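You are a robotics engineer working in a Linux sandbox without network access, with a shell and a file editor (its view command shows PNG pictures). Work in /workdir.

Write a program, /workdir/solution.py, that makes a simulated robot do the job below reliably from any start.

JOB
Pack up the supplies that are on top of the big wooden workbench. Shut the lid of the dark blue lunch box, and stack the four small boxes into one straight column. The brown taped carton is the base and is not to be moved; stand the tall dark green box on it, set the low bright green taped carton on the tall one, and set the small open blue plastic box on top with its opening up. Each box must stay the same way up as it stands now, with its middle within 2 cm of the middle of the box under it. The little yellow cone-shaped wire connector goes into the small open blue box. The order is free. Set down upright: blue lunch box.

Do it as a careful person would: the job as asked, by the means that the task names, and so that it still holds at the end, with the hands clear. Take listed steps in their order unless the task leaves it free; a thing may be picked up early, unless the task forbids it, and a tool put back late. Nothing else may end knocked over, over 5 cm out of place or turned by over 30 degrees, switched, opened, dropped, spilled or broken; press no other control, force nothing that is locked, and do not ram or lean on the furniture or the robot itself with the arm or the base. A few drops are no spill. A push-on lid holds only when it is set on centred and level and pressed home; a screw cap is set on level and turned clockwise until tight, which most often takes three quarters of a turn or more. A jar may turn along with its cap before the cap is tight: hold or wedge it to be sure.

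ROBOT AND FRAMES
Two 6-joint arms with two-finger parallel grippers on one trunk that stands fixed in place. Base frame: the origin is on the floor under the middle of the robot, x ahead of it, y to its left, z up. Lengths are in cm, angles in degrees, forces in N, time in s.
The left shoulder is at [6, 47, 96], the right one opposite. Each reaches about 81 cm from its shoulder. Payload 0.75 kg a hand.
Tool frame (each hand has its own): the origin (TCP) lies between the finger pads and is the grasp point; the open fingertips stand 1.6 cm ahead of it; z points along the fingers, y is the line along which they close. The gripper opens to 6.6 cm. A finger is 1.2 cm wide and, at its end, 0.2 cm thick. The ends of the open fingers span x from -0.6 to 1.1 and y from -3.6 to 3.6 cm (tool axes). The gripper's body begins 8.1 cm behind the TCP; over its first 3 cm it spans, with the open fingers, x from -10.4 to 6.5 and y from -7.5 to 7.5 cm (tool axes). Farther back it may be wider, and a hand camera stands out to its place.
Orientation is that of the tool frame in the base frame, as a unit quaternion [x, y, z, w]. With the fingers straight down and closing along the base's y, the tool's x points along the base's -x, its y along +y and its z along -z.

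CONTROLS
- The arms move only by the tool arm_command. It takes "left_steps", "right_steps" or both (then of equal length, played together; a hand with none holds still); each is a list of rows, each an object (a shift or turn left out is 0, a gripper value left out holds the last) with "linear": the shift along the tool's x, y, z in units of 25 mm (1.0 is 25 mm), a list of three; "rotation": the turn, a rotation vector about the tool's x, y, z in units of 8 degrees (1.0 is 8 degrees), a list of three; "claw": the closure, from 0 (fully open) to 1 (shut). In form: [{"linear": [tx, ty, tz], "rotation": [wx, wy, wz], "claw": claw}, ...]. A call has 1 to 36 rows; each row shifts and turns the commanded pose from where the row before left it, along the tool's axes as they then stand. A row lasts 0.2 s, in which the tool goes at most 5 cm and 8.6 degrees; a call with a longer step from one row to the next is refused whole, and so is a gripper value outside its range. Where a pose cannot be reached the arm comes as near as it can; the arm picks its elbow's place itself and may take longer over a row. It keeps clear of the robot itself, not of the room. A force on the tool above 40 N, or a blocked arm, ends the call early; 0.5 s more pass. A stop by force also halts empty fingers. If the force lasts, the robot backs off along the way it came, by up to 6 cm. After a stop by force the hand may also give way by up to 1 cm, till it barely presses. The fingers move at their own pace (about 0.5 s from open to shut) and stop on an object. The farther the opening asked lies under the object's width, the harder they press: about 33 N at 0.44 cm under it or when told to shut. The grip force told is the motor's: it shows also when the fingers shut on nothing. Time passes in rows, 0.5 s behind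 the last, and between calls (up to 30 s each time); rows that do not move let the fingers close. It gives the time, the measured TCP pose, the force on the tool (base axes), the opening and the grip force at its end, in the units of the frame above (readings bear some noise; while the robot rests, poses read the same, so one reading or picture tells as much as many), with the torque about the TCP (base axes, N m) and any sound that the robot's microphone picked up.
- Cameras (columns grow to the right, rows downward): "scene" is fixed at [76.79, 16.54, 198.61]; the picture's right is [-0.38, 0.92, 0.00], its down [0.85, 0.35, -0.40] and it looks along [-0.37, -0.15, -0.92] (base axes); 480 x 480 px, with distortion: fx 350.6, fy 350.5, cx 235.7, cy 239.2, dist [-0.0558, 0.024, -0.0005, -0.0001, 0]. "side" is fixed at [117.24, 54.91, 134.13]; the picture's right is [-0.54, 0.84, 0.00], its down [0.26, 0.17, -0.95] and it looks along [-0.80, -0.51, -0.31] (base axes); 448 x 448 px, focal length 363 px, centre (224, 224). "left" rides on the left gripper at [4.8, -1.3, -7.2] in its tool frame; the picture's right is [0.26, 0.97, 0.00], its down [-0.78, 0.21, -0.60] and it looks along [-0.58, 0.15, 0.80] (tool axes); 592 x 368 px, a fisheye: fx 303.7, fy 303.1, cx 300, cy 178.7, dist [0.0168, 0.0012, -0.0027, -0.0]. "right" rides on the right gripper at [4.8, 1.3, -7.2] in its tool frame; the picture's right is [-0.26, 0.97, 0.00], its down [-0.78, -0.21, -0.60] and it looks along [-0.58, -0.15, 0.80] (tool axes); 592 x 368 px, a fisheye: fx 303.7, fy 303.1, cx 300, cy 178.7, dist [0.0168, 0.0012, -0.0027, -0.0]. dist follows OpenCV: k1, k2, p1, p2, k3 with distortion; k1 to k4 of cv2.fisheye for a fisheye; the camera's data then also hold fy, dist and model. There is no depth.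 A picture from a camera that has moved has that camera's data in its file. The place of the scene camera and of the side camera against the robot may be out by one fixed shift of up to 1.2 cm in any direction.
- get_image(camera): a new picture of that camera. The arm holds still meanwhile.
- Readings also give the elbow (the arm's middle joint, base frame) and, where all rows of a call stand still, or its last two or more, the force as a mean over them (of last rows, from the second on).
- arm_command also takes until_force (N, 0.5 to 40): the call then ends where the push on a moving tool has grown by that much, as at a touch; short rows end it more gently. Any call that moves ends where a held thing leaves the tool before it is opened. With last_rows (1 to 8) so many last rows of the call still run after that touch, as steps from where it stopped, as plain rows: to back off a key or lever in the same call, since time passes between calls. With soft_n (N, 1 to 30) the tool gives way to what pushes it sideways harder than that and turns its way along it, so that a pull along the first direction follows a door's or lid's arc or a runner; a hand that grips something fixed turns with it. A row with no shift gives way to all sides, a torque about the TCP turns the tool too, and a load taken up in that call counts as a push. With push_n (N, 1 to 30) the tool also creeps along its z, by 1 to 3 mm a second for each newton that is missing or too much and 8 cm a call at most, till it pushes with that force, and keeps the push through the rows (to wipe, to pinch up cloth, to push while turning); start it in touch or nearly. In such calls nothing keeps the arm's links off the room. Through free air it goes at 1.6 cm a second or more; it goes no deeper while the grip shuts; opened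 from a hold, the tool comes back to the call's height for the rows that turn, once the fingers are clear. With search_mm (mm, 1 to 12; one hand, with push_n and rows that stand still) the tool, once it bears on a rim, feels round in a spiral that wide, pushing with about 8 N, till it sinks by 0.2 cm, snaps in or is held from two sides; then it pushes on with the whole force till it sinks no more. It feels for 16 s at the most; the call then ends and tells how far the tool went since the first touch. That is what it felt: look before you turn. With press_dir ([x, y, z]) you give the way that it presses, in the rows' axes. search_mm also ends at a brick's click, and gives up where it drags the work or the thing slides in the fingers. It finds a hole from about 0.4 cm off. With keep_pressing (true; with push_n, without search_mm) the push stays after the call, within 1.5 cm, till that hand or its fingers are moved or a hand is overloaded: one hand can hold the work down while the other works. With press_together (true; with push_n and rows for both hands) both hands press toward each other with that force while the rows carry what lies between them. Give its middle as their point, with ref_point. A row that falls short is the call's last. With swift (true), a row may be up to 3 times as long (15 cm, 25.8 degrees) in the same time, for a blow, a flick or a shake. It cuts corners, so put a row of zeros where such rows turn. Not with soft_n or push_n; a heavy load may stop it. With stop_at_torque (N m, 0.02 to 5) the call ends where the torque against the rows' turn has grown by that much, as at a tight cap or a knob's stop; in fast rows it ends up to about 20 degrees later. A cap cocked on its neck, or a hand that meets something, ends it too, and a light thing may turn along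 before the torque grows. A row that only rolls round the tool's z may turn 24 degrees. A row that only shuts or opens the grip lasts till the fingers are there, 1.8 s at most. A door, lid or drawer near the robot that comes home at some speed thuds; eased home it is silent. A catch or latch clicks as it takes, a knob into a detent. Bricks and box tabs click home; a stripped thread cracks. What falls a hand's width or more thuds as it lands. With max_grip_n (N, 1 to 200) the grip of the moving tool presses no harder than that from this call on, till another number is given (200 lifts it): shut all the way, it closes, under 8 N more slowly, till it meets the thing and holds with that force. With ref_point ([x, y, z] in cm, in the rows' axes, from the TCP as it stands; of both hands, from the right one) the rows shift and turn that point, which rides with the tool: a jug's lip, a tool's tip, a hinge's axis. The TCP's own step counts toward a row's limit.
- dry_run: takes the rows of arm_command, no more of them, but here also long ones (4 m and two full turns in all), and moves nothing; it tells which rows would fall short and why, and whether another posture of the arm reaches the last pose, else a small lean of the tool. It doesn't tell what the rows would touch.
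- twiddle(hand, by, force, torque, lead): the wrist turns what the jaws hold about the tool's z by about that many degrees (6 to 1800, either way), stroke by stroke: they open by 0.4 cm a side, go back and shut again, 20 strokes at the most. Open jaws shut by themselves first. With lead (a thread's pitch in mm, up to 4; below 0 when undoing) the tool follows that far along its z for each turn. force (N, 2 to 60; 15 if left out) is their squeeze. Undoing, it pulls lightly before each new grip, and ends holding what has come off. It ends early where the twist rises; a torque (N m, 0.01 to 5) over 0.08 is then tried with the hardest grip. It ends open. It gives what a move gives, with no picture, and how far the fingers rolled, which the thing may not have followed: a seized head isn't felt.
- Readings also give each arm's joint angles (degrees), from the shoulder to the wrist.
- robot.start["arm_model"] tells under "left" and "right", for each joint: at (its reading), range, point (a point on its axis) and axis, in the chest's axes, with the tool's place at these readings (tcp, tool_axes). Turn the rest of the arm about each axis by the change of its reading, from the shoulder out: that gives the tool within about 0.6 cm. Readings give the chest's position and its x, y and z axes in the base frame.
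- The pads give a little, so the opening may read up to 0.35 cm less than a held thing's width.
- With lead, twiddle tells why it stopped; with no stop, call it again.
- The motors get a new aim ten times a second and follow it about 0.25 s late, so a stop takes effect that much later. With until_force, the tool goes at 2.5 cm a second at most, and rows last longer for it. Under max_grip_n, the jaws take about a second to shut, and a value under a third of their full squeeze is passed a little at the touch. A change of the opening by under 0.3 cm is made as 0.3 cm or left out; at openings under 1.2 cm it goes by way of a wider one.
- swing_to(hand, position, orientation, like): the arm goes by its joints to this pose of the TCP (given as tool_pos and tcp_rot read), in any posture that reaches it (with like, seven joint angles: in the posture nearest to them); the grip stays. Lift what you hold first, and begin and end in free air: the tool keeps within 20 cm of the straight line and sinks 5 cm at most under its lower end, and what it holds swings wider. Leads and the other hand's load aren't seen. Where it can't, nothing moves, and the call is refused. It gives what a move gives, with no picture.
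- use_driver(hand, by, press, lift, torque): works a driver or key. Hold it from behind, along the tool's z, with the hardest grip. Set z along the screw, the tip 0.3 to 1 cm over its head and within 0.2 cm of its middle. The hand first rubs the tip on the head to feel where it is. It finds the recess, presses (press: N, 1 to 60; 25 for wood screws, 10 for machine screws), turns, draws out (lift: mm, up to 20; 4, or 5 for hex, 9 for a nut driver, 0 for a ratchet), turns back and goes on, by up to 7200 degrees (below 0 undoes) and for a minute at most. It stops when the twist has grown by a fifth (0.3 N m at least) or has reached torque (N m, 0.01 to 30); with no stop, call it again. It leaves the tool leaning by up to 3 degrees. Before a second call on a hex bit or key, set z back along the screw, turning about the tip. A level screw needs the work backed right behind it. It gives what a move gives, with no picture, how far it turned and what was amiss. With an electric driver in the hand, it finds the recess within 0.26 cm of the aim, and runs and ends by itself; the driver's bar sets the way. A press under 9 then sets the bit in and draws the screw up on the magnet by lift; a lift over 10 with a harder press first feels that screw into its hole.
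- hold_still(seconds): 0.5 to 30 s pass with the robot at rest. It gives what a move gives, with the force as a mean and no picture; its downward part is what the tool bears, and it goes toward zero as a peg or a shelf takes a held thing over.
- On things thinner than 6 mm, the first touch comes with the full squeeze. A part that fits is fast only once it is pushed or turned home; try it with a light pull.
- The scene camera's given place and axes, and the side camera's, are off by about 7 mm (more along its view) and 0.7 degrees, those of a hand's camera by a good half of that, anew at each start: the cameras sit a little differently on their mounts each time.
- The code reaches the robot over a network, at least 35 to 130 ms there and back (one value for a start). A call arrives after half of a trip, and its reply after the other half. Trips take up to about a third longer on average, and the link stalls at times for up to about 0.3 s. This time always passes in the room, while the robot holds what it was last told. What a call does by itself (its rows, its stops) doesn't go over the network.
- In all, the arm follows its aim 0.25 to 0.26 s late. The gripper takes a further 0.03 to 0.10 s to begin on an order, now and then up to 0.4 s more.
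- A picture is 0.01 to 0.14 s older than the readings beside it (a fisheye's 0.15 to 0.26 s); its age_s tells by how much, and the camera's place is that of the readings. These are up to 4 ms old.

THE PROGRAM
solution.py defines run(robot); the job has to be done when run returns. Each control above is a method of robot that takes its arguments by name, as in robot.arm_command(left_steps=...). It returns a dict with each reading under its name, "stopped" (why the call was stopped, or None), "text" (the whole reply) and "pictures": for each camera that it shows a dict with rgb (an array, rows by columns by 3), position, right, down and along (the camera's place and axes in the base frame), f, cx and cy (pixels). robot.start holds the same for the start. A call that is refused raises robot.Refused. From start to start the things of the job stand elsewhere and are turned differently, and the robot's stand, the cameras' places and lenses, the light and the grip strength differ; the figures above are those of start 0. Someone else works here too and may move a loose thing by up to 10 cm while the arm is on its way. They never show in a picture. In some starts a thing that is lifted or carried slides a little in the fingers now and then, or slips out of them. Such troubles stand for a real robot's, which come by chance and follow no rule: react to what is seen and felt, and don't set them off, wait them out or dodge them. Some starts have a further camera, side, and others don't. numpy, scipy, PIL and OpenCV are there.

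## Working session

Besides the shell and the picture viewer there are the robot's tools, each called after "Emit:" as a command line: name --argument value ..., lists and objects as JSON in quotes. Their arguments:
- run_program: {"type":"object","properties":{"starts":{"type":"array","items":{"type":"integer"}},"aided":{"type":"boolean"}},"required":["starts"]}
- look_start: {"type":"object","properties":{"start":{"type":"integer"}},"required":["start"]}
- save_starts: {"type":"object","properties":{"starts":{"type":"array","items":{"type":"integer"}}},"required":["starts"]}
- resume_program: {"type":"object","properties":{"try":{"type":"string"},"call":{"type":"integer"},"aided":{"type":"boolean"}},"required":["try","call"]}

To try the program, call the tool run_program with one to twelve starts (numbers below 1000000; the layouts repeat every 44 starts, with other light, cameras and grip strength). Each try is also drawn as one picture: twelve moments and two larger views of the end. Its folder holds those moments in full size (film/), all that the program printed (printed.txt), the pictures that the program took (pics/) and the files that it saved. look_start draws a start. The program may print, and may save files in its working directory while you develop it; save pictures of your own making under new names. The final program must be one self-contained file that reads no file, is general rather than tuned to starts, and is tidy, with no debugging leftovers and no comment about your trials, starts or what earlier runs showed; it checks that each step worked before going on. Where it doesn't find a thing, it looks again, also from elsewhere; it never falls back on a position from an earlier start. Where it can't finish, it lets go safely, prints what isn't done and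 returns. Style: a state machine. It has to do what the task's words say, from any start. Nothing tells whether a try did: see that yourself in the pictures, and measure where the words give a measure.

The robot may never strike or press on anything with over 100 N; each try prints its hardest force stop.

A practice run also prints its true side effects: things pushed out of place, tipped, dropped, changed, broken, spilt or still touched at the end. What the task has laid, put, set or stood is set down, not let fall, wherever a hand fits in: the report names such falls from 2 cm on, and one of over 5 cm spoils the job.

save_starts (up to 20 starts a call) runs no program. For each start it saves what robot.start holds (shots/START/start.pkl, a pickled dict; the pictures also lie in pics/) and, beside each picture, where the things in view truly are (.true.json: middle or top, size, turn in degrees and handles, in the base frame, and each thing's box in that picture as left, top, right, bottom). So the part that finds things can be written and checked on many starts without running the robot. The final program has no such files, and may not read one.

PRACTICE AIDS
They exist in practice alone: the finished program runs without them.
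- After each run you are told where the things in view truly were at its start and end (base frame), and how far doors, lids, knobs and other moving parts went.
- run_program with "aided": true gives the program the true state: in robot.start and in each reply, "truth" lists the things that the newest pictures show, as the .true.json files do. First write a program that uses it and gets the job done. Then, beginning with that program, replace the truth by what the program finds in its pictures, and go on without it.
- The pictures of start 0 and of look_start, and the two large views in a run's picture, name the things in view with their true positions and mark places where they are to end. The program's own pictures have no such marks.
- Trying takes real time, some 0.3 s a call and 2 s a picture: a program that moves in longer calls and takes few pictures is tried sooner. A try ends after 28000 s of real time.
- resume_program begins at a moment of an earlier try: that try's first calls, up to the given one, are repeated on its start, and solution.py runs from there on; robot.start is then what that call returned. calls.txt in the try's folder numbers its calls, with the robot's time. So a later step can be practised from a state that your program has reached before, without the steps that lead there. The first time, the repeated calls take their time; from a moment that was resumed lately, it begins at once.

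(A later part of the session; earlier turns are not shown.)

```bash
cd /workdir/dev; cat parts/30_view.py; cat ed.py mk.sh x10.py
```

```text
# ------------------------------------------------------------------------------------ seeing

WOOD_TINT = np.array([0.12, -0.25])


def camera_pose(picture):
    axes = Rotation.from_matrix(np.transpose([picture[key] for key in ("right", "down", "along")]))
    return pose_of(picture["position"], axes.as_matrix())


class View:
    """One picture, with its camera and how well each pixel matches each paint."""

    def __init__(self, picture, camera=None):
        self.camera, self.pose = camera, camera_pose(picture)
        self.focal = np.array([picture["f"], picture.get("fy", picture["f"])])
        self.centre = np.array([picture["cx"], picture["cy"]])
        self.fisheye = picture.get("model") == "fisheye"
        self.distortion = np.array(picture.get("dist", np.zeros(5)), float)
        self.rgb = np.asarray(picture["rgb"], np.float32)
        self.opponent = cv2.GaussianBlur(self.rgb, (0, 0), 0.6) @ np.float32(
            [[0.33, 2.0, 0.0], [0.34, -2.0, 1.3], [0.33, 0.0, -1.3]])
        self.matches = self.match_paints()
        self.open = np.ones(self.rgb.shape[:2], np.float32)

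    def match_paints(self):
        """Colours are taken as log ratios, with the bare wood in the picture as the reference."""
        logs = np.log(cv2.GaussianBlur(self.rgb, (0, 0), 1.0 if self.fisheye else 0.6) + 4)
        red, blue, light = logs[..., 0] - logs[..., 1], logs[..., 2] - logs[..., 1], logs[..., 1]
        tint, level = WOOD_TINT, 5.0
        for reach in (0.09, 0.05, 0.04):
            wood = (np.abs(red - tint[0]) < reach) & (np.abs(blue - tint[1]) < reach + 0.02)
            wood &= light > 4.6
            if wood.mean() > 0.03:
                tint, level = np.median([red[wood], blue[wood]], axis=1), np.median(light[wood])
        red, blue, light = red + WOOD_TINT[0] - tint[0], blue + WOOD_TINT[1] - tint[1], light - level
        grey = ramp(np.hypot(red - 0.03, blue + 0.04), 0.15, 0.09)
        match = np.zeros((len(Paint),) + red.shape, np.float32)
        match[Paint.BLUE] = (ramp(red, -0.08, -0.2) * ramp(blue, -0.02, 0.1)
                             * ramp(red + 0.8 * blue, 0.04, -0.04))
        match[Paint.NAVY] = (ramp(blue, 0.08, 0.2) * ramp(red, 0.0, -0.05)
                             * ramp(red + 0.8 * blue, -0.04, 0.04))
        match[Paint.GREEN] = ramp(red, 0.0, -0.14) * ramp(blue, -0.1, -0.18)
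        match[Paint.DARK] = (ramp(light, -0.15, -0.45) * ramp(red, 0.03, -0.06) * ramp(red, -0.3, -0.2)
                             * ramp(blue, 0.12, 0.04) * ramp(blue, -0.26, -0.18))
        match[Paint.YELLOW] = ramp(blue, -0.48, -0.62) * ramp(red, 0.32, 0.24) * ramp(red, -0.05, 0.03)
        match[Paint.BROWN] = (ramp(red, 0.12, 0.18) * ramp(red, 0.36, 0.3)
                              * ramp(blue, -0.2, -0.28) * ramp(blue, -0.56, -0.46))
        match[Paint.TAPE] = np.maximum(
            ramp(blue - red * 0.5, -0.42, -0.52) * ramp(red, 0.02, 0.1) * ramp(red, 0.32, 0.26),
            0.5 * ramp(light, 0.15, 0.3))
        match[Paint.GREEN_SIDE] = np.maximum(match[Paint.GREEN], 0.7 * grey)
        match[Paint.BROWN_SIDE] = np.maximum(match[Paint.BROWN], 0.7 * grey)
        cool = ramp(red, 0.02, -0.03) * ramp(red, -0.22, -0.15) * ramp(np.abs(blue + 0.04), 0.14, 0.08)
        teal = ramp(red, -0.04, -0.1) * ramp(red, -0.35, -0.28) * ramp(np.abs(blue), 0.16, 0.1)
        match[Paint.GLOSSY_DARK] = np.max([match[Paint.DARK], 0.8 * cool * ramp(light, 0.6, -0.1),
                                           0.8 * teal * ramp(light, 0.15, -0.15), 0.55 * grey,
                                           0.55 * ramp(light, -0.3, -0.55) * ramp(blue, 0.12, 0.04)], axis=0)
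        glare = (ramp(light, -0.3, -0.05) * ramp(blue, -0.07, -0.02) * ramp(red, 0.01, -0.03)
                 * ramp(red, -0.3, -0.2) * (0.65 + 0.3 * ramp(blue - red, 0.04, 0.16)))
        match[Paint.GLOSSY_BLUE] = np.maximum(match[Paint.BLUE], glare)
        match[Paint.FINGER] = ramp(self.opponent[..., 0], 95, 70)
        return match

    def pixels(self, points):
        """Where points given in the camera's frame show."""
        k = self.distortion
        if self.fisheye:
            radius = norm(points[..., :2])[..., None] + 1e-9
            angle = np.arctan2(radius, points[..., 2:])
            square = angle * angle
            bent = angle * (1 + square * (k[0] + square * (k[1] + square * (k[2] + square * k[3]))))
            flat = points[..., :2] * np.where(angle < 1.6, bent, angle) / radius
        else:
            flat = points[..., :2] / np.maximum(points[..., 2:], 1e-3)
            square = (flat * flat).sum(-1, keepdims=True)
            skew = k[[3, 2]] * square + 2 * flat * (flat @ k[[3, 2]])[..., None]
            flat = flat * (1 + square * (k[0] + square * (k[1] + square * k[4]))) + skew
        return flat * self.focal + self.centre

    @staticmethod
    def sample(image, pixels):
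        """The image's values at rows of pixels; zero outside it."""
        pixels = np.clip(pixels, -9, 9999).astype(np.float32)
        return cv2.remap(image, pixels[..., 0], pixels[..., 1], cv2.INTER_LINEAR)

    def cover(self, shape, relative, chosen):
        """Per pose of the shape in the camera's frame: the area of its patches that matches
        their paint, and the area of them that shows at all (both in pixels)."""
        points = carry(relative, shape.points[chosen])
        normals = shape.normals[chosen] @ np.swapaxes(relative[..., :3, :3], -1, -2)
        facing = np.maximum(-(normals * points).sum(-1), 0) / norm(points) ** 3
        pixels = self.pixels(points)
        areas = facing * shape.areas[chosen] * self.focal.prod() * self.sample(self.open, pixels)
        matching = np.zeros(len(relative))
        for paint in np.unique(shape.paints[chosen]):
            mine = shape.paints[chosen] == paint
            matching += (self.sample(self.matches[paint], pixels[:, mine]) * areas[:, mine]).sum(-1)
        return matching, areas.sum(-1)


def hidden_behind(eye, points, blocks, balls):
    """Which points are hidden from the eye by blocks (pose, size) or balls (x, y, z, radius)."""
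    hidden = np.zeros(len(points), bool)
    for pose, size in blocks:
        origin = carry(inverse(pose), eye[None])
        rays = carry(inverse(pose), points) - origin + 1e-9
        ends = (np.multiply.outer([-0.5, 0.5], size)[:, None] - origin) / rays
        enter, leave = ends.min(0).max(-1), ends.max(0).min(-1)
        hidden |= (enter < leave) & (leave > 0) & (enter < 0.995)
    if len(balls):
        rays, middles = points - eye, balls[:, :3] - eye
        nearest = np.clip(rays @ middles.T / norm(rays)[:, None] ** 2, 0, 1)
        hidden |= (norm(nearest[..., None] * rays[:, None] - middles) < balls[:, 3]).any(-1)
    return hidden


class Fit:
    """The pose of a shape that best explains a view.

    Both the shape and the camera may be off from where they are thought to be. `doubt` holds the
    standard deviations of the shape's shift and turn along its own axes; `camera_doubt` is the
    square root of the covariance of the camera's shift and turn about `pivot`.
    """

    def __init__(self, view, shape, guess, doubt, camera_doubt=np.zeros((6, 0)), pivot=np.zeros(3),
                 blocks=(), balls=()):
        self.view, self.shape, self.guess, self.pivot = view, shape, guess, pivot
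        self.camera_guess, self.blocks, self.balls = view.pose, blocks, balls
        own_doubt = np.kron(np.eye(2), guess[:3, :3]) * doubt
        self.doubt = block_diag(own_doubt[:, np.array(doubt) > 0], camera_doubt)
        self.state = np.zeros(self.doubt.shape[1])
        self.covariance = np.eye(len(self.state))
        self.area = self.fill = self.shown = self.outline = self.edges = 0.0

    def poses(self, states):
        """The shape's and the camera's poses for states counted in standard deviations."""
        values = states @ self.doubt.T
        return (twist(values[..., :6], self.guess[:3, 3]) @ self.guess,
                twist(values[..., 6:], self.pivot) @ self.camera_guess)

    def relative(self, states):
        pose, camera = self.poses(states)
        return inverse(camera) @ pose

    @property
    def pose(self):
        return self.poses(self.state)[0]

    @property
    def camera(self):
        return self.poses(self.state)[1]

    def unhidden(self, points):
        pose, camera = self.poses(self.state)
        return ~hidden_behind(camera[:3, 3], carry(pose, points), self.blocks, self.balls)

    def patches_in_sight(self, most):
        eye = inverse(self.relative(self.state))[:3, 3]
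        rays = eye - self.shape.points
        facing = (rays * self.shape.normals).sum(-1) > -0.15 * norm(rays)
        chosen = np.flatnonzero(facing & self.unhidden(self.shape.points))
        return np.sort(RANDOM.permutation(chosen)[:most])

    def search(self, rounds=12, tries=300, bar=0.5):
        """Random search for the pose whose patches cover the most colour that matches above a bar."""
        spread = np.eye(len(self.state)) * 1.3
        for step in range(rounds):
            chosen = self.patches_in_sight(400 if step < rounds - 3 else 1000)
            if len(chosen) < 10:
                break
            states = self.state + RANDOM.normal(size=(tries * (1 if step else 4), len(spread))) @ spread
            matching, area = self.view.cover(self.shape, self.relative(states), chosen)
            score = (matching - bar * area) / (area.max() + 1) - 0.001 * (states ** 2).sum(-1)
            best = states[np.argsort(score)[-tries // 10:]]
            offsets = best - self.state
            spread = np.linalg.cholesky(0.7 * offsets.T @ offsets / len(best) * (0.6 if step else 0.4)
                                        + 0.35 * spread.T @ spread).T
            self.state = best[-tries // 20:].mean(0)
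        return self.judge()

    def judge(self):
        """fill: how much of what shows has the right colour; shown: how much of the shape shows."""
        relative = self.relative(self.state)
        points = carry(relative, self.shape.points)
        facing = np.maximum(-(self.shape.normals @ relative[:3, :3].T * points).sum(-1), 0)
        whole = (facing / norm(points) ** 3 * self.shape.areas).sum() * self.view.focal.prod()
        chosen = self.patches_in_sight(None)
        self.area = self.fill = self.shown = 0.0
        if len(chosen):
            matching, area = self.view.cover(self.shape, relative[None], chosen)
            self.area, self.fill, self.shown = area[0], matching[0] / (area[0] + 1), area[0] / (whole + 1)
        return self

    def edge_samples(self):
        """Points on the edges in sight, their directions, a point on the painted side of each,
        the paint, and whether it is a crease between two faces in sight."""
        eye = inverse(self.relative(self.state))[:3, 3]
        rows = []
        for edge in self.shape.edges:
            middle, along = edge.middle, edge.half / norm(edge.half)
            ray = (eye - middle) / norm(eye - middle)
            seen = [ray @ face for face in edge.faces]
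            crease = len(seen) == 2 and min(seen) > 0.04
            if max(seen) < 0.04 or (crease and edge.radius):
                continue
            if crease:
                middle = middle + edge.crease_shift
            elif edge.radius:
                aside = np.cross(along, ray) / norm(np.cross(along, ray))
                middle = middle + edge.radius * (edge.inward - aside * np.sign(aside @ edge.inward))
            count = int(np.clip(norm(edge.half) * self.view.focal[0] / norm(eye - middle) / 1.5, 3, 30))
            for point in middle + np.outer(cells(1.85, 1.85 / count), edge.half):
                rows.append((point, along, edge.inward, edge.paint, crease))
        if not rows:
            return None
        columns = [np.array(column) for column in zip(*rows)]
        pixels = self.view.pixels(carry(self.relative(self.state), columns[0]))
        keep = self.unhidden(columns[0]) & (self.view.sample(self.view.open, pixels[None])[0] > 0.99)
        return [column[keep] for column in columns] if keep.sum() > 8 else None

    def find_edges(self, samples, reach):
        """Across each sample: the outward normal, where the picture's edge lies, and its weight."""
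        points, along, inside, paints, creases = samples
        view, relative = self.view, self.relative(self.state)
        here, ahead, within = (view.pixels(carry(relative, points + step * 0.05))
                               for step in (0, along, inside))
        tangent = (ahead - here) / (norm(ahead - here)[:, None] + 1e-9)
        normal = tangent[:, ::-1] * [1, -1]
        normal *= np.where(((within - here) * normal).sum(-1) > 0, -1, 1)[:, None]
        offsets = np.arange(-reach, reach + 0.1, 0.5)
        line = here[:, None] + offsets[:, None] * normal[:, None]
        normals, tangents = normal[:, None], tangent[:, None]
        step = sum(view.sample(view.opponent, line + normals + side * tangents)
                   - view.sample(view.opponent, line - normals + side * tangents)
                   for side in (-1.5, 0, 1.5)) / 3
        strength = norm(step)
        painted = np.zeros_like(strength)
        for paint in np.unique(paints):
            mine = paints == paint
            inner, outer = (view.sample(view.matches[paint], (line + side * normals)[mine])
                            for side in (-2, 2.5))
            painted[mine] = np.where(creases[mine, None], (inner + outer) / 3, inner * (1 - 0.6 * outer))
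        clear = np.minimum(*(view.sample(view.open, line + side * normals) for side in (-2, 2))) > 0.99
        peak = (strength >= np.roll(strength, 1, 1)) & (strength >= np.roll(strength, -1, 1))
        worth = strength / (strength + 12) * ramp(strength, 3, 7) * (0.1 + painted) * peak * clear
        worth[:, [0, -1]] = 0
        best = np.clip((worth * np.exp(-(offsets / reach) ** 2)).argmax(1), 1, len(offsets) - 2)
        before, top, after = (strength[np.arange(len(best)), best + i] for i in (-1, 0, 1))
        fine = np.clip(0.25 * (after - before) / (2 * top - before - after + 1e-6), -0.5, 0.5)
        found = here + (offsets[best] + fine)[:, None] * normal
        return normal, found, worth[np.arange(len(best)), best]

    def polish(self, reaches=(8, 6, 4, 3, 2, 2)):
        """Gauss-Newton steps that lay the shape's edges on the picture's."""
        size = len(self.state)
        for reach in reaches:
            samples = self.edge_samples()
            if samples is None:
                self.outline = self.edges = 0.0
                break
            normal, found, worth = self.find_edges(samples, reach)
            for _ in range(3):
                states = self.state + np.r_[np.zeros((1, size)), 0.01 * np.eye(size)]
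                misses = ((self.view.pixels(carry(self.relative(states), samples[0])) - found)
                          * normal).sum(-1)
                slopes, miss = (misses[1:] - misses[0]) / 0.01, misses[0]
                weights = worth / (1 + (miss / (0.3 * reach)) ** 2) ** 2
                self.covariance = np.linalg.inv((slopes * weights) @ slopes.T + np.eye(size))
                self.state = self.state - self.covariance @ (slopes @ (weights * miss) + self.state)
            met, outer = (np.abs(miss) < 1.2) & (worth > 0.12), ~samples[4]
            self.outline, self.edges = met[outer].sum() / max(outer.sum(), 1), met.mean()
        return self.judge()

    def sketch(self):
        """A quick fit, for things that show small."""
        fits = [copy.copy(self).search(8, 120, bar).polish((3, 2, 2)) for bar in (0.5, 0.7)]
        return max(fits, key=Fit.merit)

    def solve(self):
        """The best fit from the guess, from searches, and from random steps off the best so far."""
        best = copy.copy(self).polish((10, 10, 8, 6, 4, 3, 2, 2))
        for attempt in range(24):
            fit, reach = copy.copy(self), (8, 14, 18)[attempt % 3]
            if attempt < 6:
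                fit.search(bar=(0.5, 0.85)[attempt % 2])
            else:
                fit.state = best.state * RANDOM.uniform(0.5, 1) + RANDOM.normal(size=len(fit.state)) * 0.7
            best = max(best, fit.polish((reach, reach, 8, 6, 4, 3, 2, 2)), key=Fit.merit)
            if best.edges > 0.9 - 0.01 * attempt and best.fill > 0.6:
                break
        return best

    def merit(self):
        """For choosing among fits from the same guess."""
        return self.edges * (1 + self.fill) - 0.005 * self.state @ self.state


def sub(p, old, new):
    p='/workdir/dev/'+p; s=open(p).read(); assert s.count(old)==1, (p, s.count(old), old); open(p,'w').write(s.replace(old,new))
def cut(p, a, b, new):
    p='/workdir/dev/'+p; s=open(p).read(); i=s.index(a); j=s.index(b,i+1) if b else len(s); open(p,'w').write(s[:i]+new+s[j:])
#!/bin/bash
# mk.sh [experiment]  -> solution.py with debug tail
cd /workdir/dev; if [ -n "$1" ]; then cat parts/[1-8]*.py dbg.py $1 > ../solution.py; else cat parts/*.py dbg.py dbg_run.py > ../solution.py; fi; python3 -m py_compile ../solution.py && wc -l ../solution.py
def run(robot):
    P = Proxy(robot); instrument(P)
    old = Job.stow
    def stow(j):
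        try: old(j)
        except Trouble: pass
        return State.DONE
    Job.stow = stow
    try: Job(P).run()
    except Exception: log(traceback.format_exc()); print(traceback.format_exc()[-700:])
```

```bash
cd /workdir/dev; cat parts/15_paint.py parts/20_shapes.py parts/65_route.py; cat dbg.py; ls ..; ls ../runs 2>/dev/null | tail
```

```text
class Paint(IntEnum):
    BLUE = 0
    NAVY = 1
    GREEN = 2
    DARK = 3
    YELLOW = 4
    BROWN = 5
    TAPE = 6
    GREEN_SIDE = 7
    BROWN_SIDE = 8
    GLOSSY_DARK = 9
    GLOSSY_BLUE = 10
    FINGER = 11


# ------------------------------------------------------------------------------------ shapes

@dataclass
class Edge:
    """A straight edge, where two faces meet or where two paints meet on one face."""
    middle: np.ndarray
    half: np.ndarray
    faces: tuple
    paint: Paint
    inward: np.ndarray
    radius: float = 0.0
    crease_shift: np.ndarray = 0.0


class Shape:
    """What a camera sees of a thing: small coloured patches of its surface, and its edges."""

    def __init__(self, size):
        self.size = np.array(size, float)
        self.points, self.normals = np.zeros((0, 3)), np.zeros((0, 3))
        self.areas, self.paints = np.zeros(0), np.zeros(0, int)
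        self.edges = []

    def add_patches(self, points, normals, area, paints):
        count = len(points)
        self.points = np.r_[self.points, points]
        self.normals = np.r_[self.normals, np.broadcast_to(normals, (count, 3))]
        self.areas = np.r_[self.areas, np.broadcast_to(area, count)]
        self.paints = np.r_[self.paints, np.broadcast_to(paints, count)]

    def add_block(self, size, paint_at, spacing, pose=np.eye(4)):
        """The six faces of a block; paint_at(points, normal) tells their colours."""
        size = np.array(size, float)
        for axis, side in itertools.product(range(3), (-1, 1)):
            ranges = [cells(length, spacing) for length in size]
            ranges[axis] = [side * size[axis] / 2]
            points, normal = grid(*ranges), side * np.eye(3)[axis]
            self.add_patches(carry(pose, points), pose[:3, :3] @ normal,
                             size.prod() / size[axis] / len(points), paint_at(points, normal))

    def add_prism(self, ring, height, paint, spacing, pose, taper=1.0):
        """A solid on a convex ring of floor points; its top is the ring shrunk to `taper`."""
        low, high = carry(pose, ring), carry(pose, ring * taper + Z * height)
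        axis, foot, head = pose[:3, 2], low.mean(0), high.mean(0)
        sides = np.cross(np.roll(low, -1, 0) - low, high - low)
        normals = sides / norm(sides)[:, None]
        for i, j in zip(range(-1, len(ring) - 1), range(len(ring))):
            length = norm(low[j] - low[i])
            for near, far, normal in (((low[i], low[j]), (high[i], high[j]), normals[i]),
                                      ((low[i], low[j]), (foot, foot), -axis),
                                      ((high[i], high[j]), (head, head), axis)):
                depth = norm(np.cross(far[0] - near[0], near[1] - near[0])) / norm(near[1] - near[0])
                u, v = grid(cells(1, spacing / length) + 0.5, cells(1, spacing / depth) + 0.5).T[..., None]
                points = (1 - v) * (near[0] + u * (near[1] - near[0])) + v * (far[0] + u * (far[1] - far[0]))
                widths = (1 - v[:, 0]) * norm(near[1] - near[0]) + v[:, 0] * norm(far[1] - far[0])
                self.add_patches(points, normal, widths * depth / len(points), paint)
            for a, b, other, radius in ((low[i], low[j], -axis, 0), (high[i], high[j], axis, 0),
                                        (low[j], high[j], normals[j], 1e-6)):
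                self.edges.append(Edge((a + b) / 2, (b - a) / 2, (normals[i], other), paint,
                                       -normals[i] - other, radius))

    def add_outline(self, paint, corner=0.0, wall=0.0):
        """The twelve edges; upright ones may be rounded, and an open top has walls."""
        for axis, a, b in itertools.product(range(3), (-1, 1), (-1, 1)):
            along, first, second = np.roll(np.eye(3), -axis, 0) * [[1], [a], [b]]
            outward = first + second
            self.edges.append(Edge(outward * self.size / 2, along * (self.size / 2 - corner),
                                   (first, second), paint, -outward, corner * (axis == 2),
                                   -wall * (outward - Z) * (outward[2] > 0)))


def plain_box(size, paint, corner, wall=0.0):
    shape = Shape(size)
    shape.add_block(size, lambda points, normal: paint, 0.7)
    shape.add_outline(paint, corner, wall)
    return shape


def taped_carton(size, paint, labelled, tape_width, tape_drop):
    """Tape runs along the top and down both ends; either long side may bear the label."""
    length, _, height = size

    def paint_at(points, normal):
        taped = (np.abs(points[:, 1]) < tape_width / 2) & (points[:, 2] > height / 2 - tape_drop)
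        return np.where(taped, Paint.TAPE, labelled if normal[1] else paint)

    shape = Shape(size)
    shape.add_block(size, paint_at, 0.55)
    shape.add_outline(paint)
    for side in (-1, 1):
        across = side * Y * tape_width / 2
        shape.edges.append(Edge(across + Z * height / 2, X * length / 2, (Z,), paint, side * Y))
        for end in (-X, X):
            middle = end * length / 2 + across + Z * (height - tape_drop) / 2
            shape.edges.append(Edge(middle, Z * tape_drop / 2, (end,), paint, side * Y))
        middle = side * X * length / 2 + Z * (height / 2 - tape_drop)
        shape.edges.append(Edge(middle, Y * tape_width / 2, (side * X,), paint, -Z))
    return shape


def rounded(length, width, radius, steps):
    """The ring of floor points of a rectangle with round corners, anticlockwise."""
    return np.array([turn(2, 90 * corner + angle) @ X * radius
                     + np.sign(turn(2, 90 * corner + 45) @ X) * [length / 2 - radius, width / 2 - radius, 0]
                     for corner in range(4) for angle in cells(90, 90 / steps) + 45])


def winged_cone(lying_towards=None):
    """The connector, on its wide end or on its side with its tip towards a heading."""
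    shape, frame = Shape((2.4, 1.5, 2.4)), np.eye(4)
    if lying_towards is not None:
        frame = pose_of(-0.6 * Z, turn(2, lying_towards) @ turn(1, 98) @ turn(2, 90))
    shape.add_prism(rounded(1.5, 1.5, 0.75, 3), 2.4, Paint.YELLOW, 0.2, frame @ pose_of(-1.2 * Z), 0.55)
    for side in (-1, 1):
        shape.add_block((0.52, 0.2, 1.0), lambda points, normal: Paint.YELLOW, 0.2,
                        frame @ pose_of((side * 0.94, 0, -0.45)))
    return shape


def fingertips(opening):
    """The outline of the fingers' ends as the hand's own camera sees it, in the tool frame."""
    shape = Shape((2.6, opening, 2.8))
    for side in (-1, 1):
        corners = (np.array([(1.39, 1.31, -1.2), (0.81, 0.16, 1.6), (0.81, 0, 1.6), (-0.17, 0, 1.6),
                             (-1.18, 0.28, -1.2)]) + Y * opening / 2) * [1, side, 1]
        shape.add_patches(corners.mean(0)[None], X - Z, 1.0, Paint.FINGER)
        for a, b in corners[[(0, 1), (2, 3), (3, 4)], :]:
            shape.edges.append(Edge((a + b) / 2, (b - a) / 2, (X - Z,), Paint.FINGER,
                                    corners.mean(0) - (a + b) / 2))
    return shape


LUNCH_BOX_SIZE = np.array([13.9, 21.1, 4.3])
LID_THICKNESS, LID_OPEN = 2.4, 105
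HINGE = np.array([-7.1, 0.0, 2.25])


def lid_pose(angle):
    """The lid's frame in the lunch box's: its origin is the middle of the lid's underside."""
    return pose_of(HINGE, turn(1, -angle)) @ pose_of(-HINGE * X)


def lunch_box(angle):
    shape = Shape(LUNCH_BOX_SIZE)
    ring = rounded(*LUNCH_BOX_SIZE[:2] + 0.4, 2.2, 2)
    rim_downwards = pose_of(LUNCH_BOX_SIZE * Z / 2, turn(0, 180))
    shape.add_prism(ring, LUNCH_BOX_SIZE[2], Paint.NAVY, 1.2, rim_downwards, 0.9)
    shape.add_prism(ring, LID_THICKNESS, Paint.NAVY, 1.2, lid_pose(angle), 0.92)
    return shape

def levelled(arm, path):
    """The path with its wrist joints bent so that the load stays upright between the ends."""
    def tilts(joints):
        return (arm.pose_at(joints) @ arm.grip)[..., :2, 2]

    wanted = np.linspace(tilts(path[0]), tilts(path[-1]), len(path))
    path = path.copy()
    for _ in range(4):
        misses = wanted - tilts(path)
        slopes = (tilts(path[:, None] + 0.01 * np.eye(6)[3:]) - tilts(path)[:, None]) / 0.01
        square = np.swapaxes(slopes, 1, 2) @ slopes + 2e-5 * np.eye(2)
        path[:, 3:] += np.clip((slopes @ np.linalg.solve(square, misses[..., None]))[..., 0], -15, 15)
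    upright = norm(wanted - tilts(path)).max() < 0.15 and np.abs(np.diff(path, axis=0)).max() < 9
    return path if upright else None


class Router:
    """Finds a path of joints for one arm, clear of the things, the bench and the other arm."""

    CARRYING_HEIGHTS = 3.5, 8, 11, 19

    def __init__(self, world, arm, room):
        self.arm, self.room, self.front = arm, room, world.front
        self.blocks = world.obstacles() + world.other(arm).blocks()
        self.load = None if arm.load is None else carry_balls(arm.grip, arm.load.balls())
        self.upright = arm.load in world.boxes

    def clearances(self, joints):
        balls = self.arm.balls_at(joints)
        if self.load is None:
            return np.minimum(gaps(balls, self.blocks), heights(balls))
        balls = np.concatenate([balls, carry_balls(self.arm.pose_at(joints), self.load)], -2)
        return np.minimum(gaps(balls, self.blocks), 1.8 * heights(balls))

    def through(self, *stops):
        """The path through these joints, or None if it comes too near something or asks too much."""
        path = [stops[0][None]]
        for start, end in zip(stops[:-1], stops[1:]):
            path.append(np.linspace(start, end, int(np.abs(end - start).max() / 2) + 2)[1:])
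        path = np.concatenate(path)
        path = levelled(self.arm, path) if self.upright else path
        if path is None or not allowed(path[len(path) // 8 + 1:]).all():
            return None
        burdens = burden(path, self.arm.weight)
        if burdens.max() > max(STRENGTH, burdens[0], burdens[-1]):
            return None
        gone = np.r_[0, np.cumsum(norm(np.diff(self.arm.pose_at(path)[:, :3, 3], axis=0)))]
        clearances = self.clearances(path)
        needed = np.minimum(clearances[0] + 0.12 * gone, clearances[-1] + 0.12 * (gone[-1] - gone)) - 0.3
        return path if (clearances > np.minimum(needed, self.room)).all() else None

    def low_ways(self, start, goal):
        """Stops that keep the load low over the bench and raise it late, the safest first."""
        arm, floor = self.arm, BENCH + self.arm.load.size[2] / 2
        first, last = arm.pose_at(np.array([start, goal])) @ arm.grip
        spots = grid(np.arange(self.front + 3, CLUTTER_X - 5, 3.5), np.arange(-49, 50, 3.5))
        spots = np.r_[[first[:2, 3], last[:2, 3]], spots]
        spot, share = grid(np.arange(len(spots)), [0, 0.5, 1]).T
        turned = twist(np.outer(share, between(first, last) * [0, 0, 0, 1, 1, 1]), first[:3, 3]) @ first
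        like = np.where([[True], [False], [False]], start, (start + np.outer(share, goal - start))[:, None])
        least, ways = min(self.room, *self.clearances(np.array([start, goal]))), []
        for height in self.CARRYING_HEIGHTS:
            places = np.c_[spots[spot.astype(int)], np.full(len(spot), floor + height)]
            feet = pose_of(places, turned[:, :3, :3])
            rises = np.array([floor + height - first[2, 3], last[2, 3] - floor - height])
            rises[rises < 1.5] = 0
            loads = np.stack(np.broadcast_arrays(
                first, shifted(first, rises[0] * Z), feet, shifted(feet, rises[1] * Z), last), 1)
            stops = nearest_wrist(arm.joints_at(loads[:, 1:-1] @ inverse(arm.grip)), like)
            costs = self.risks(loads[..., :3, 3] - floor * Z) + strain(stops).sum(-1)
            legs = np.diff(stops, axis=1, append=np.broadcast_to(goal, (len(spot), 1, 6)))
            costs += np.abs(legs).max(-1).sum(-1) / 50
            best = np.argsort(costs)[:np.isfinite(costs).sum()]
            best = best[self.clearances(stops[best]).min(-1) > least - 0.3][:40]
            ways += zip(costs[best], stops[best])
        return [stops for _, stops in sorted(ways, key=lambda way: way[0])]

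    def risks(self, corners):
        """The harm if the load were to fall, summed along straight ways from corner to corner."""
        x, _, fall = np.moveaxis(np.linspace(corners[:, :-1], corners[:, 1:], 6), -1, 0)
        harm = 0.05 + ramp(fall, 3, 14) + 2 * ramp(x - self.front - 0.3 * fall, 3, -1)
        return (harm.mean(0) * norm(np.diff(corners, axis=1))).sum(-1)

    def stops_near(self, joints):
        """Postures a little above and behind one, the nearest first."""
        pose = self.arm.pose_at(joints)
        inward = (self.arm.shoulder - pose[:3, 3]) * [1, 1, 0]
        moves = [up * Z + back * way for up in (0, 5, 11, 19, 28) for back in (0, 6, 14, 24)
                 for way in (-pose[:3, 2], inward / norm(inward)) if up or back]
        stops = nearest_wrist(self.arm.joints_at(shifted(pose, np.array(sorted(moves, key=norm)))), joints)
        stops = stops[allowed(stops) & (stops[:, 2] > min(joints[2], 42))]
        return [stop for stop in stops if self.clearances(stop) > self.room]

    def ways(self, start, goal):
        """Lists of stops between two postures, in the order in which to try them."""
        if self.load is not None:
            yield from self.low_ways(start, goal)
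        yield []
        firsts = [stop for stop in self.stops_near(start) if self.through(start, stop) is not None]
        lasts = [stop for stop in self.stops_near(goal) if self.through(stop, goal) is not None]
        ways = [[stop] for stop in firsts + lasts] + list(itertools.product(firsts, lasts))
        ways.sort(key=lambda way: norm(np.diff([start, *way, goal], axis=0)[:, :3]).sum())
        yield from ways[:60] + ways[60::max(len(ways) // 120, 1)]
        if not self.upright:
            yield from ([first, self.arm.home, last] for first in firsts[::4] for last in lasts[::4])

    def route(self, goal):
        paths = (self.through(self.arm.joints, *way, goal) for way in self.ways(self.arm.joints, goal))
        return next((path for path in paths if path is not None), None)


def nearest_wrist(joints, like):
    """Of the wrist's two postures, the one nearer to `like` that leaves room to move."""
    other = flipped(joints)
    nearer = (norm(other - like) < norm(joints - like)) & (np.abs(other[..., [3, 5]]).max(-1) < 130)
    return np.where((nearer & allowed(other))[..., None], other, joints)


def viewpoints(world, arm, sights, distance, elevation, room, facing=None):
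    """Poses from which the hand's camera sees the things at the given poses, the best first.

    `distance`, `elevation` and the heading `facing` are what is liked, not what must be.
    """
    points = np.concatenate([thing.corners(pose) * 0.8 + pose[:3, 3] * 0.2 for thing, pose in sights])
    target = (points.min(0) + points.max(0)) / 2
    radial = heading(target - arm.shoulder)
    yaw, slope, far, above = grid(radial + np.arange(-48, 49, 12), np.arange(-5, 76, 8),
                                  distance * np.array([0.8, 1, 1.2, 1.5, 1.9]), [0, 8, 18]).T
    spread = np.degrees(np.arctan(np.ptp(points[:, 2]) * 0.62 / far))
    angle = np.radians(np.maximum(spread + 9, 15) + above)
    axes = pitched(yaw, slope + np.degrees(angle))
    ray = np.c_[-np.sin(angle), -0.13 * np.sign(arm.mount[1, 3]) * np.sin(angle), np.cos(angle)]
    poses = pose_of(target - (axes @ (arm.mount[:3, 3] + ray * far[:, None])[..., None])[..., 0], axes)
    other = world.other(arm)
    costs = posture_costs(arm, poses, world.obstacles() + other.blocks() + [
        (pose, thing.size) for thing, pose in sights], room=room * 1.5, least=room)
    costs += 3 * np.abs(np.log(far / distance)) + np.abs(slope - elevation) / 25 + above / 40
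    costs += np.abs(wrap(yaw - (radial if facing is None else facing))) / 60
    costs += world.whims(len(costs))
    best = np.argsort(costs)[:150]
    best = best[np.isfinite(costs[best])]
    blocks, balls = world.blocks(*[thing for thing, _ in sights]), other.balls_at(other.joints)
    eyes = (poses[best] @ arm.mount)[:, :3, 3]
    hidden = [hidden_behind(eye, points, blocks, balls).mean() for eye in eyes]
    return poses[best[np.argsort(costs[best] + 6 * np.array(hidden))]]




# ---- debug tail
import pickle, time, traceback
np.set_printoptions(linewidth=200, suppress=True, precision=2)
NAMES = {'brown carton': 'box of cabinet screws', 'tall dark green box': 'screw box', 'bright green carton': 'box of brads',
         'open blue box': 'wall box', 'wire connector': 'wire connector', 'lunch box': 'lunch box'}
LOG = open('log.txt', 'w')
def log(*a): print(*a, file=LOG, flush=True)
class Proxy:
    def __init__(s, robot): s.r = robot; s.start = robot.start; s.Refused = robot.Refused; s.n = 0; s.calls = [('start', {}, robot.start)]; s.truth = {}; s.seen(robot.start); s.pic = 0
    def seen(s, o):
        for t in o.get('truth', []) or []:
            if t['centre'][0] < 78 or t['name'] != 'wire connector': s.truth[t['name']] = t
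    def __getattr__(s, n):
        def f(**k):
            o = getattr(s.r, n)(**k); s.n += 1; s.seen(o)
            if n != 'get_image':
                h = k.get('hand') or ('left' if 'left_steps' in k else 'right')
                extra = [l for l in o['text'].split('\n') if not l.startswith(('stops so far', 'stopped in', 'left_', 'right_', 'chest', 'time_s', 'left joints', 'right joints', 'truth'))]
                log('  #%d t%.0f %s %s' % (s.n, o['time_s'], h[0], len(k.get(h + '_steps', [])) or n), np.array(o[h + '_tool_pos']), 'q', np.delete(o[h + '_joint angles'], 2).round().astype(int),
                    'F', np.round(o[h + '_ft_force']).astype(int), 'w', o[h + '_gripper_width'], o[h + '_finger_force'], {a: b for a, b in k.items() if n == 'arm_command' and 'steps' not in a} or '', o['stopped'] or '', str(extra)[:300] if extra else '')
            else: s.pic += 1; log('  #%d pic %s' % (s.n, k['camera']))
            return o
        return f
FITS = []
def drawfit(im, f, col=(255, 0, 255)):
    rel = f.relative(f.state); eye = inverse(rel)[:3, 3]
    for e in f.shape.edges:
        m, h = e.middle, e.half
        if max((eye - m) @ a for a in e.faces) > 0:
            uv = f.view.pixels(carry(rel, m + np.linspace(-1, 1, 9)[:, None] * h))
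            if np.abs(uv).max() < 3000: cv2.polylines(im, [(uv * 8).astype(np.int32)], False, col, 1, cv2.LINE_AA, 3)
def instrument(P):
    import copy
    def wrapm(cls, name, after=None, before=None):
        old = getattr(cls, name)
        def new(self, *a, **k):
            if before: before(self, *a, **k)
            r = old(self, *a, **k)
            if after: after(self, r, *a, **k)
            return r
        setattr(cls, name, new)
    def init_after(f, r, *a, **k): f.made = (P.n, f.view.pose.copy(), f.view.open.copy() if f.view.fisheye else None)
    wrapm(Fit, '__init__', init_after)
    def polish_after(f, r, *a, **k):
        if not f.view.fisheye or len(f.shape.edges) == 6 and f.outline <= .9: return
        im = getattr(f.view, 'im', None)
        if im is None: im = f.view.im = (f.view.rgb * (0.7 + 0.3 * f.view.open[..., None])).astype(np.uint8); f.view.k = 0
        drawfit(im, f, (255, 0, 255) if sound(f) else (255, 0, 0)); f.view.k += 1
        txt = '#%d f%.2f s%.2f o%.2f x%.1f' % (P.n, f.fill, f.shown, f.outline, norm(f.state))
        cv2.putText(im, txt, (3, 368 - 16 * f.view.k + 10), 0, 0.5, (0, 0, 0), 3); cv2.putText(im, txt, (3, 368 - 16 * f.view.k + 10), 0, 0.5, (255, 255, 0), 1)
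        cv2.imwrite('fit%03d.jpg' % P.n, im[..., ::-1])
        log('    fit', f.shape.size, txt, 'pose', f.pose[:3, 3], 'yaw%.1f lean%.1f' % (heading(f.pose[:3, 0]), lean(f.pose)), 'cam', (f.state @ f.doubt.T)[6:])
        if DUMP: pickle.dump(dict(rgb=f.view.rgb.astype(np.uint8), view={k: getattr(f.view, k) for k in ('focal', 'centre', 'fisheye', 'distortion')}, pose=f.made[1], open=f.made[2] > .5, size=f.shape.size, guess=f.guess, doubt=f.doubt, pivot=f.pivot, blocks=f.blocks, balls=f.balls, state=f.state), open('fit%03d_%d.pkl' % (P.n, f.view.k), 'wb'))
    wrapm(Fit, 'polish', lambda f, r, *a: len(f.shape.edges) == 6 and polish_after(f, r)); wrapm(Fit, 'solve', lambda f, r: polish_after(r, r))
    def follow_after(arm, r, path, *a, **k): log('    follow miss', between(arm.pose_at(path[-1]), arm.pose), 'dq', arm.joints - path[-1], 'moved', (path[-1] - path[0]).round(1))
    wrapm(Arm, 'follow', follow_after)
    wrapm(Eyes, 'hand_view', lambda e, r, arm: log('    crept', between(arm.pose_at(arm.j0), arm.pose)), lambda e, arm: setattr(arm, 'j0', arm.joints))
    def tr(name):
        t = P.truth.get(NAMES[name]); return '' if not t else 'truth %s yaw %s tilt %s' % (t['centre'], t.get('yaw'), t.get('tilt'))
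    def survey_after(e, r, *a, **k):
        for t in a[1]: log('    survey', t.name, None if t.pose is None else (t.middle, round(float(heading(t.pose[:3, 0])))), tr(t.name))
        log('    missing', [t.name for t in r])
    wrapm(Eyes, 'survey', survey_after)
    def spilt_after(e, r, view):
        box = e.world.open_box; mouth = grid(*[cells(l - 1, 0.2) for l in box.size[:2]], [box.size[2] / 2]); red, green, blue = view.sample(view.rgb, view.pixels(carry(inverse(view.pose) @ box.pose, mouth))[None])[0].T
        log('    == holds', r, 'count', (blue < 0.9 * green - 1).sum(), 'ray', box.middle - view.pose[:3, 3], tr('wire connector'), tr('open blue box'))
        cv2.imwrite('peek%03d.png' % P.n, view.rgb.astype(np.uint8)[..., ::-1])
    wrapm(Eyes, 'holds_connector', spilt_after)
    wrapm(Skills, 'measure_pile', lambda s, r: [log('    == pile', b.name, s.world.offset(b), tr(b.name)) for b in s.world.pile[1:]])
    wrapm(Eyes, 'sight', lambda e, r, arm, thing, *a, **k: log('    sight', arm.side, thing.name, 'OK' if r else 'FAIL', 'err', arm.error, 'rel', (inverse(thing.pose) @ arm.pose)[:3, 3], tr(thing.name)))
    wrapm(Eyes, 'sight', lambda e, r, arm, thing: arm.load and log('    == held rel', (arm.pose @ arm.grip)[:3, 3] - thing.middle, 'true', P.truth.get(NAMES[arm.load.name]) and np.array(P.truth[NAMES[arm.load.name]]['centre']) - P.truth[NAMES[thing.name]]['centre']))
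    wrapm(Skills, 'enter', before=lambda s, arm, thing, g, tol, **k: arm.load and log('    == drop', 'tips', carry(g.poses, FINGERTIP[None])[0], 'tilt %.1f' % (180 - lean(g.poses)), 'gate', g.gates))
    def enter_after(s, r, arm, thing, *a, **k):
        if arm.load:
            P.get_image(camera=arm.side); log('    == in: believed', (arm.pose @ arm.grip)[:3, 3] - thing.middle, 'tips', carry(inverse(thing.pose) @ arm.pose, FINGERTIP[None])[0], tr('wire connector'), tr(thing.name))
    wrapm(Skills, 'enter', enter_after)
    def tdesc(s, t): log('==', t.arm.side, t.thing.name, 'pitch %.0f' % np.degrees(np.arcsin(-t.grasp.poses[2, 2])), t.grasp.poses[:3, 3], 'gate %.1f' % t.grasp.gates, None if t.place is None else (t.place[:3, 3], round(float(heading(t.place[:3, 0])))), t.support and t.support.name)
    wrapm(Skills, 'reach', before=tdesc)
    W = {}
    def g_after(e, now, w, box, prior):
        ref = e.world.under(box); a, b = P.truth.get(NAMES[box.name]), P.truth.get(NAMES[ref.name])
        ray = now[:3, 3] - (w.pose @ w.mount)[:3, 3]; h = ray * [1, 1, 0] / norm(ray[:2]); B = np.array([h, np.cross(Z, h), Z])
        er = None if not a or not b else [B @ ((p[:3, 3] - ref.middle) - (np.array(a['centre']) - b['centre'])) for p in (prior, W['seen'], now)]
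        log('    watch', 'off', e.world.offset(box) + now[:3, 3] - box.middle, 'lean %.1f' % lean(now), 'd%.0f el%.0f' % (norm(ray), -np.degrees(np.arcsin(ray[2] / norm(ray)))), *([] if er is None else ['ERR prior', er[0], 'seen', er[1], 'fused', er[2], 'tilt', a.get('tilt')]))
    wrapm(Eyes, 'measure', lambda e, r, *a: W.update(seen=r)); wrapm(Eyes, 'gauge', g_after)
    wrapm(Arm, 'touch_down', lambda arm, r, goal, *a, **k: log('    == touched at %.1f above goal' % (arm.pose[2, 3] - goal[2, 3]), a))
    for st in State:
        if hasattr(Job, st.name.lower()): wrapm(Job, st.name.lower(), before=lambda j, n=st.name: log('=====', n, 'cpu %.0f' % time.process_time()))
    oldinit = Trouble.__init__
    def ti(s, *a): oldinit(s, *a); log('!!!!', *a)
    Trouble.__init__ = ti
    return wrapm
DUMP = True
__pycache__
dev
pics
runs
shots
solution.py
start0
046_start13
046_start143
046_start19
046_start3
046_start37
046_start4
046_start7
047_start3
048_start3
049_start3
```

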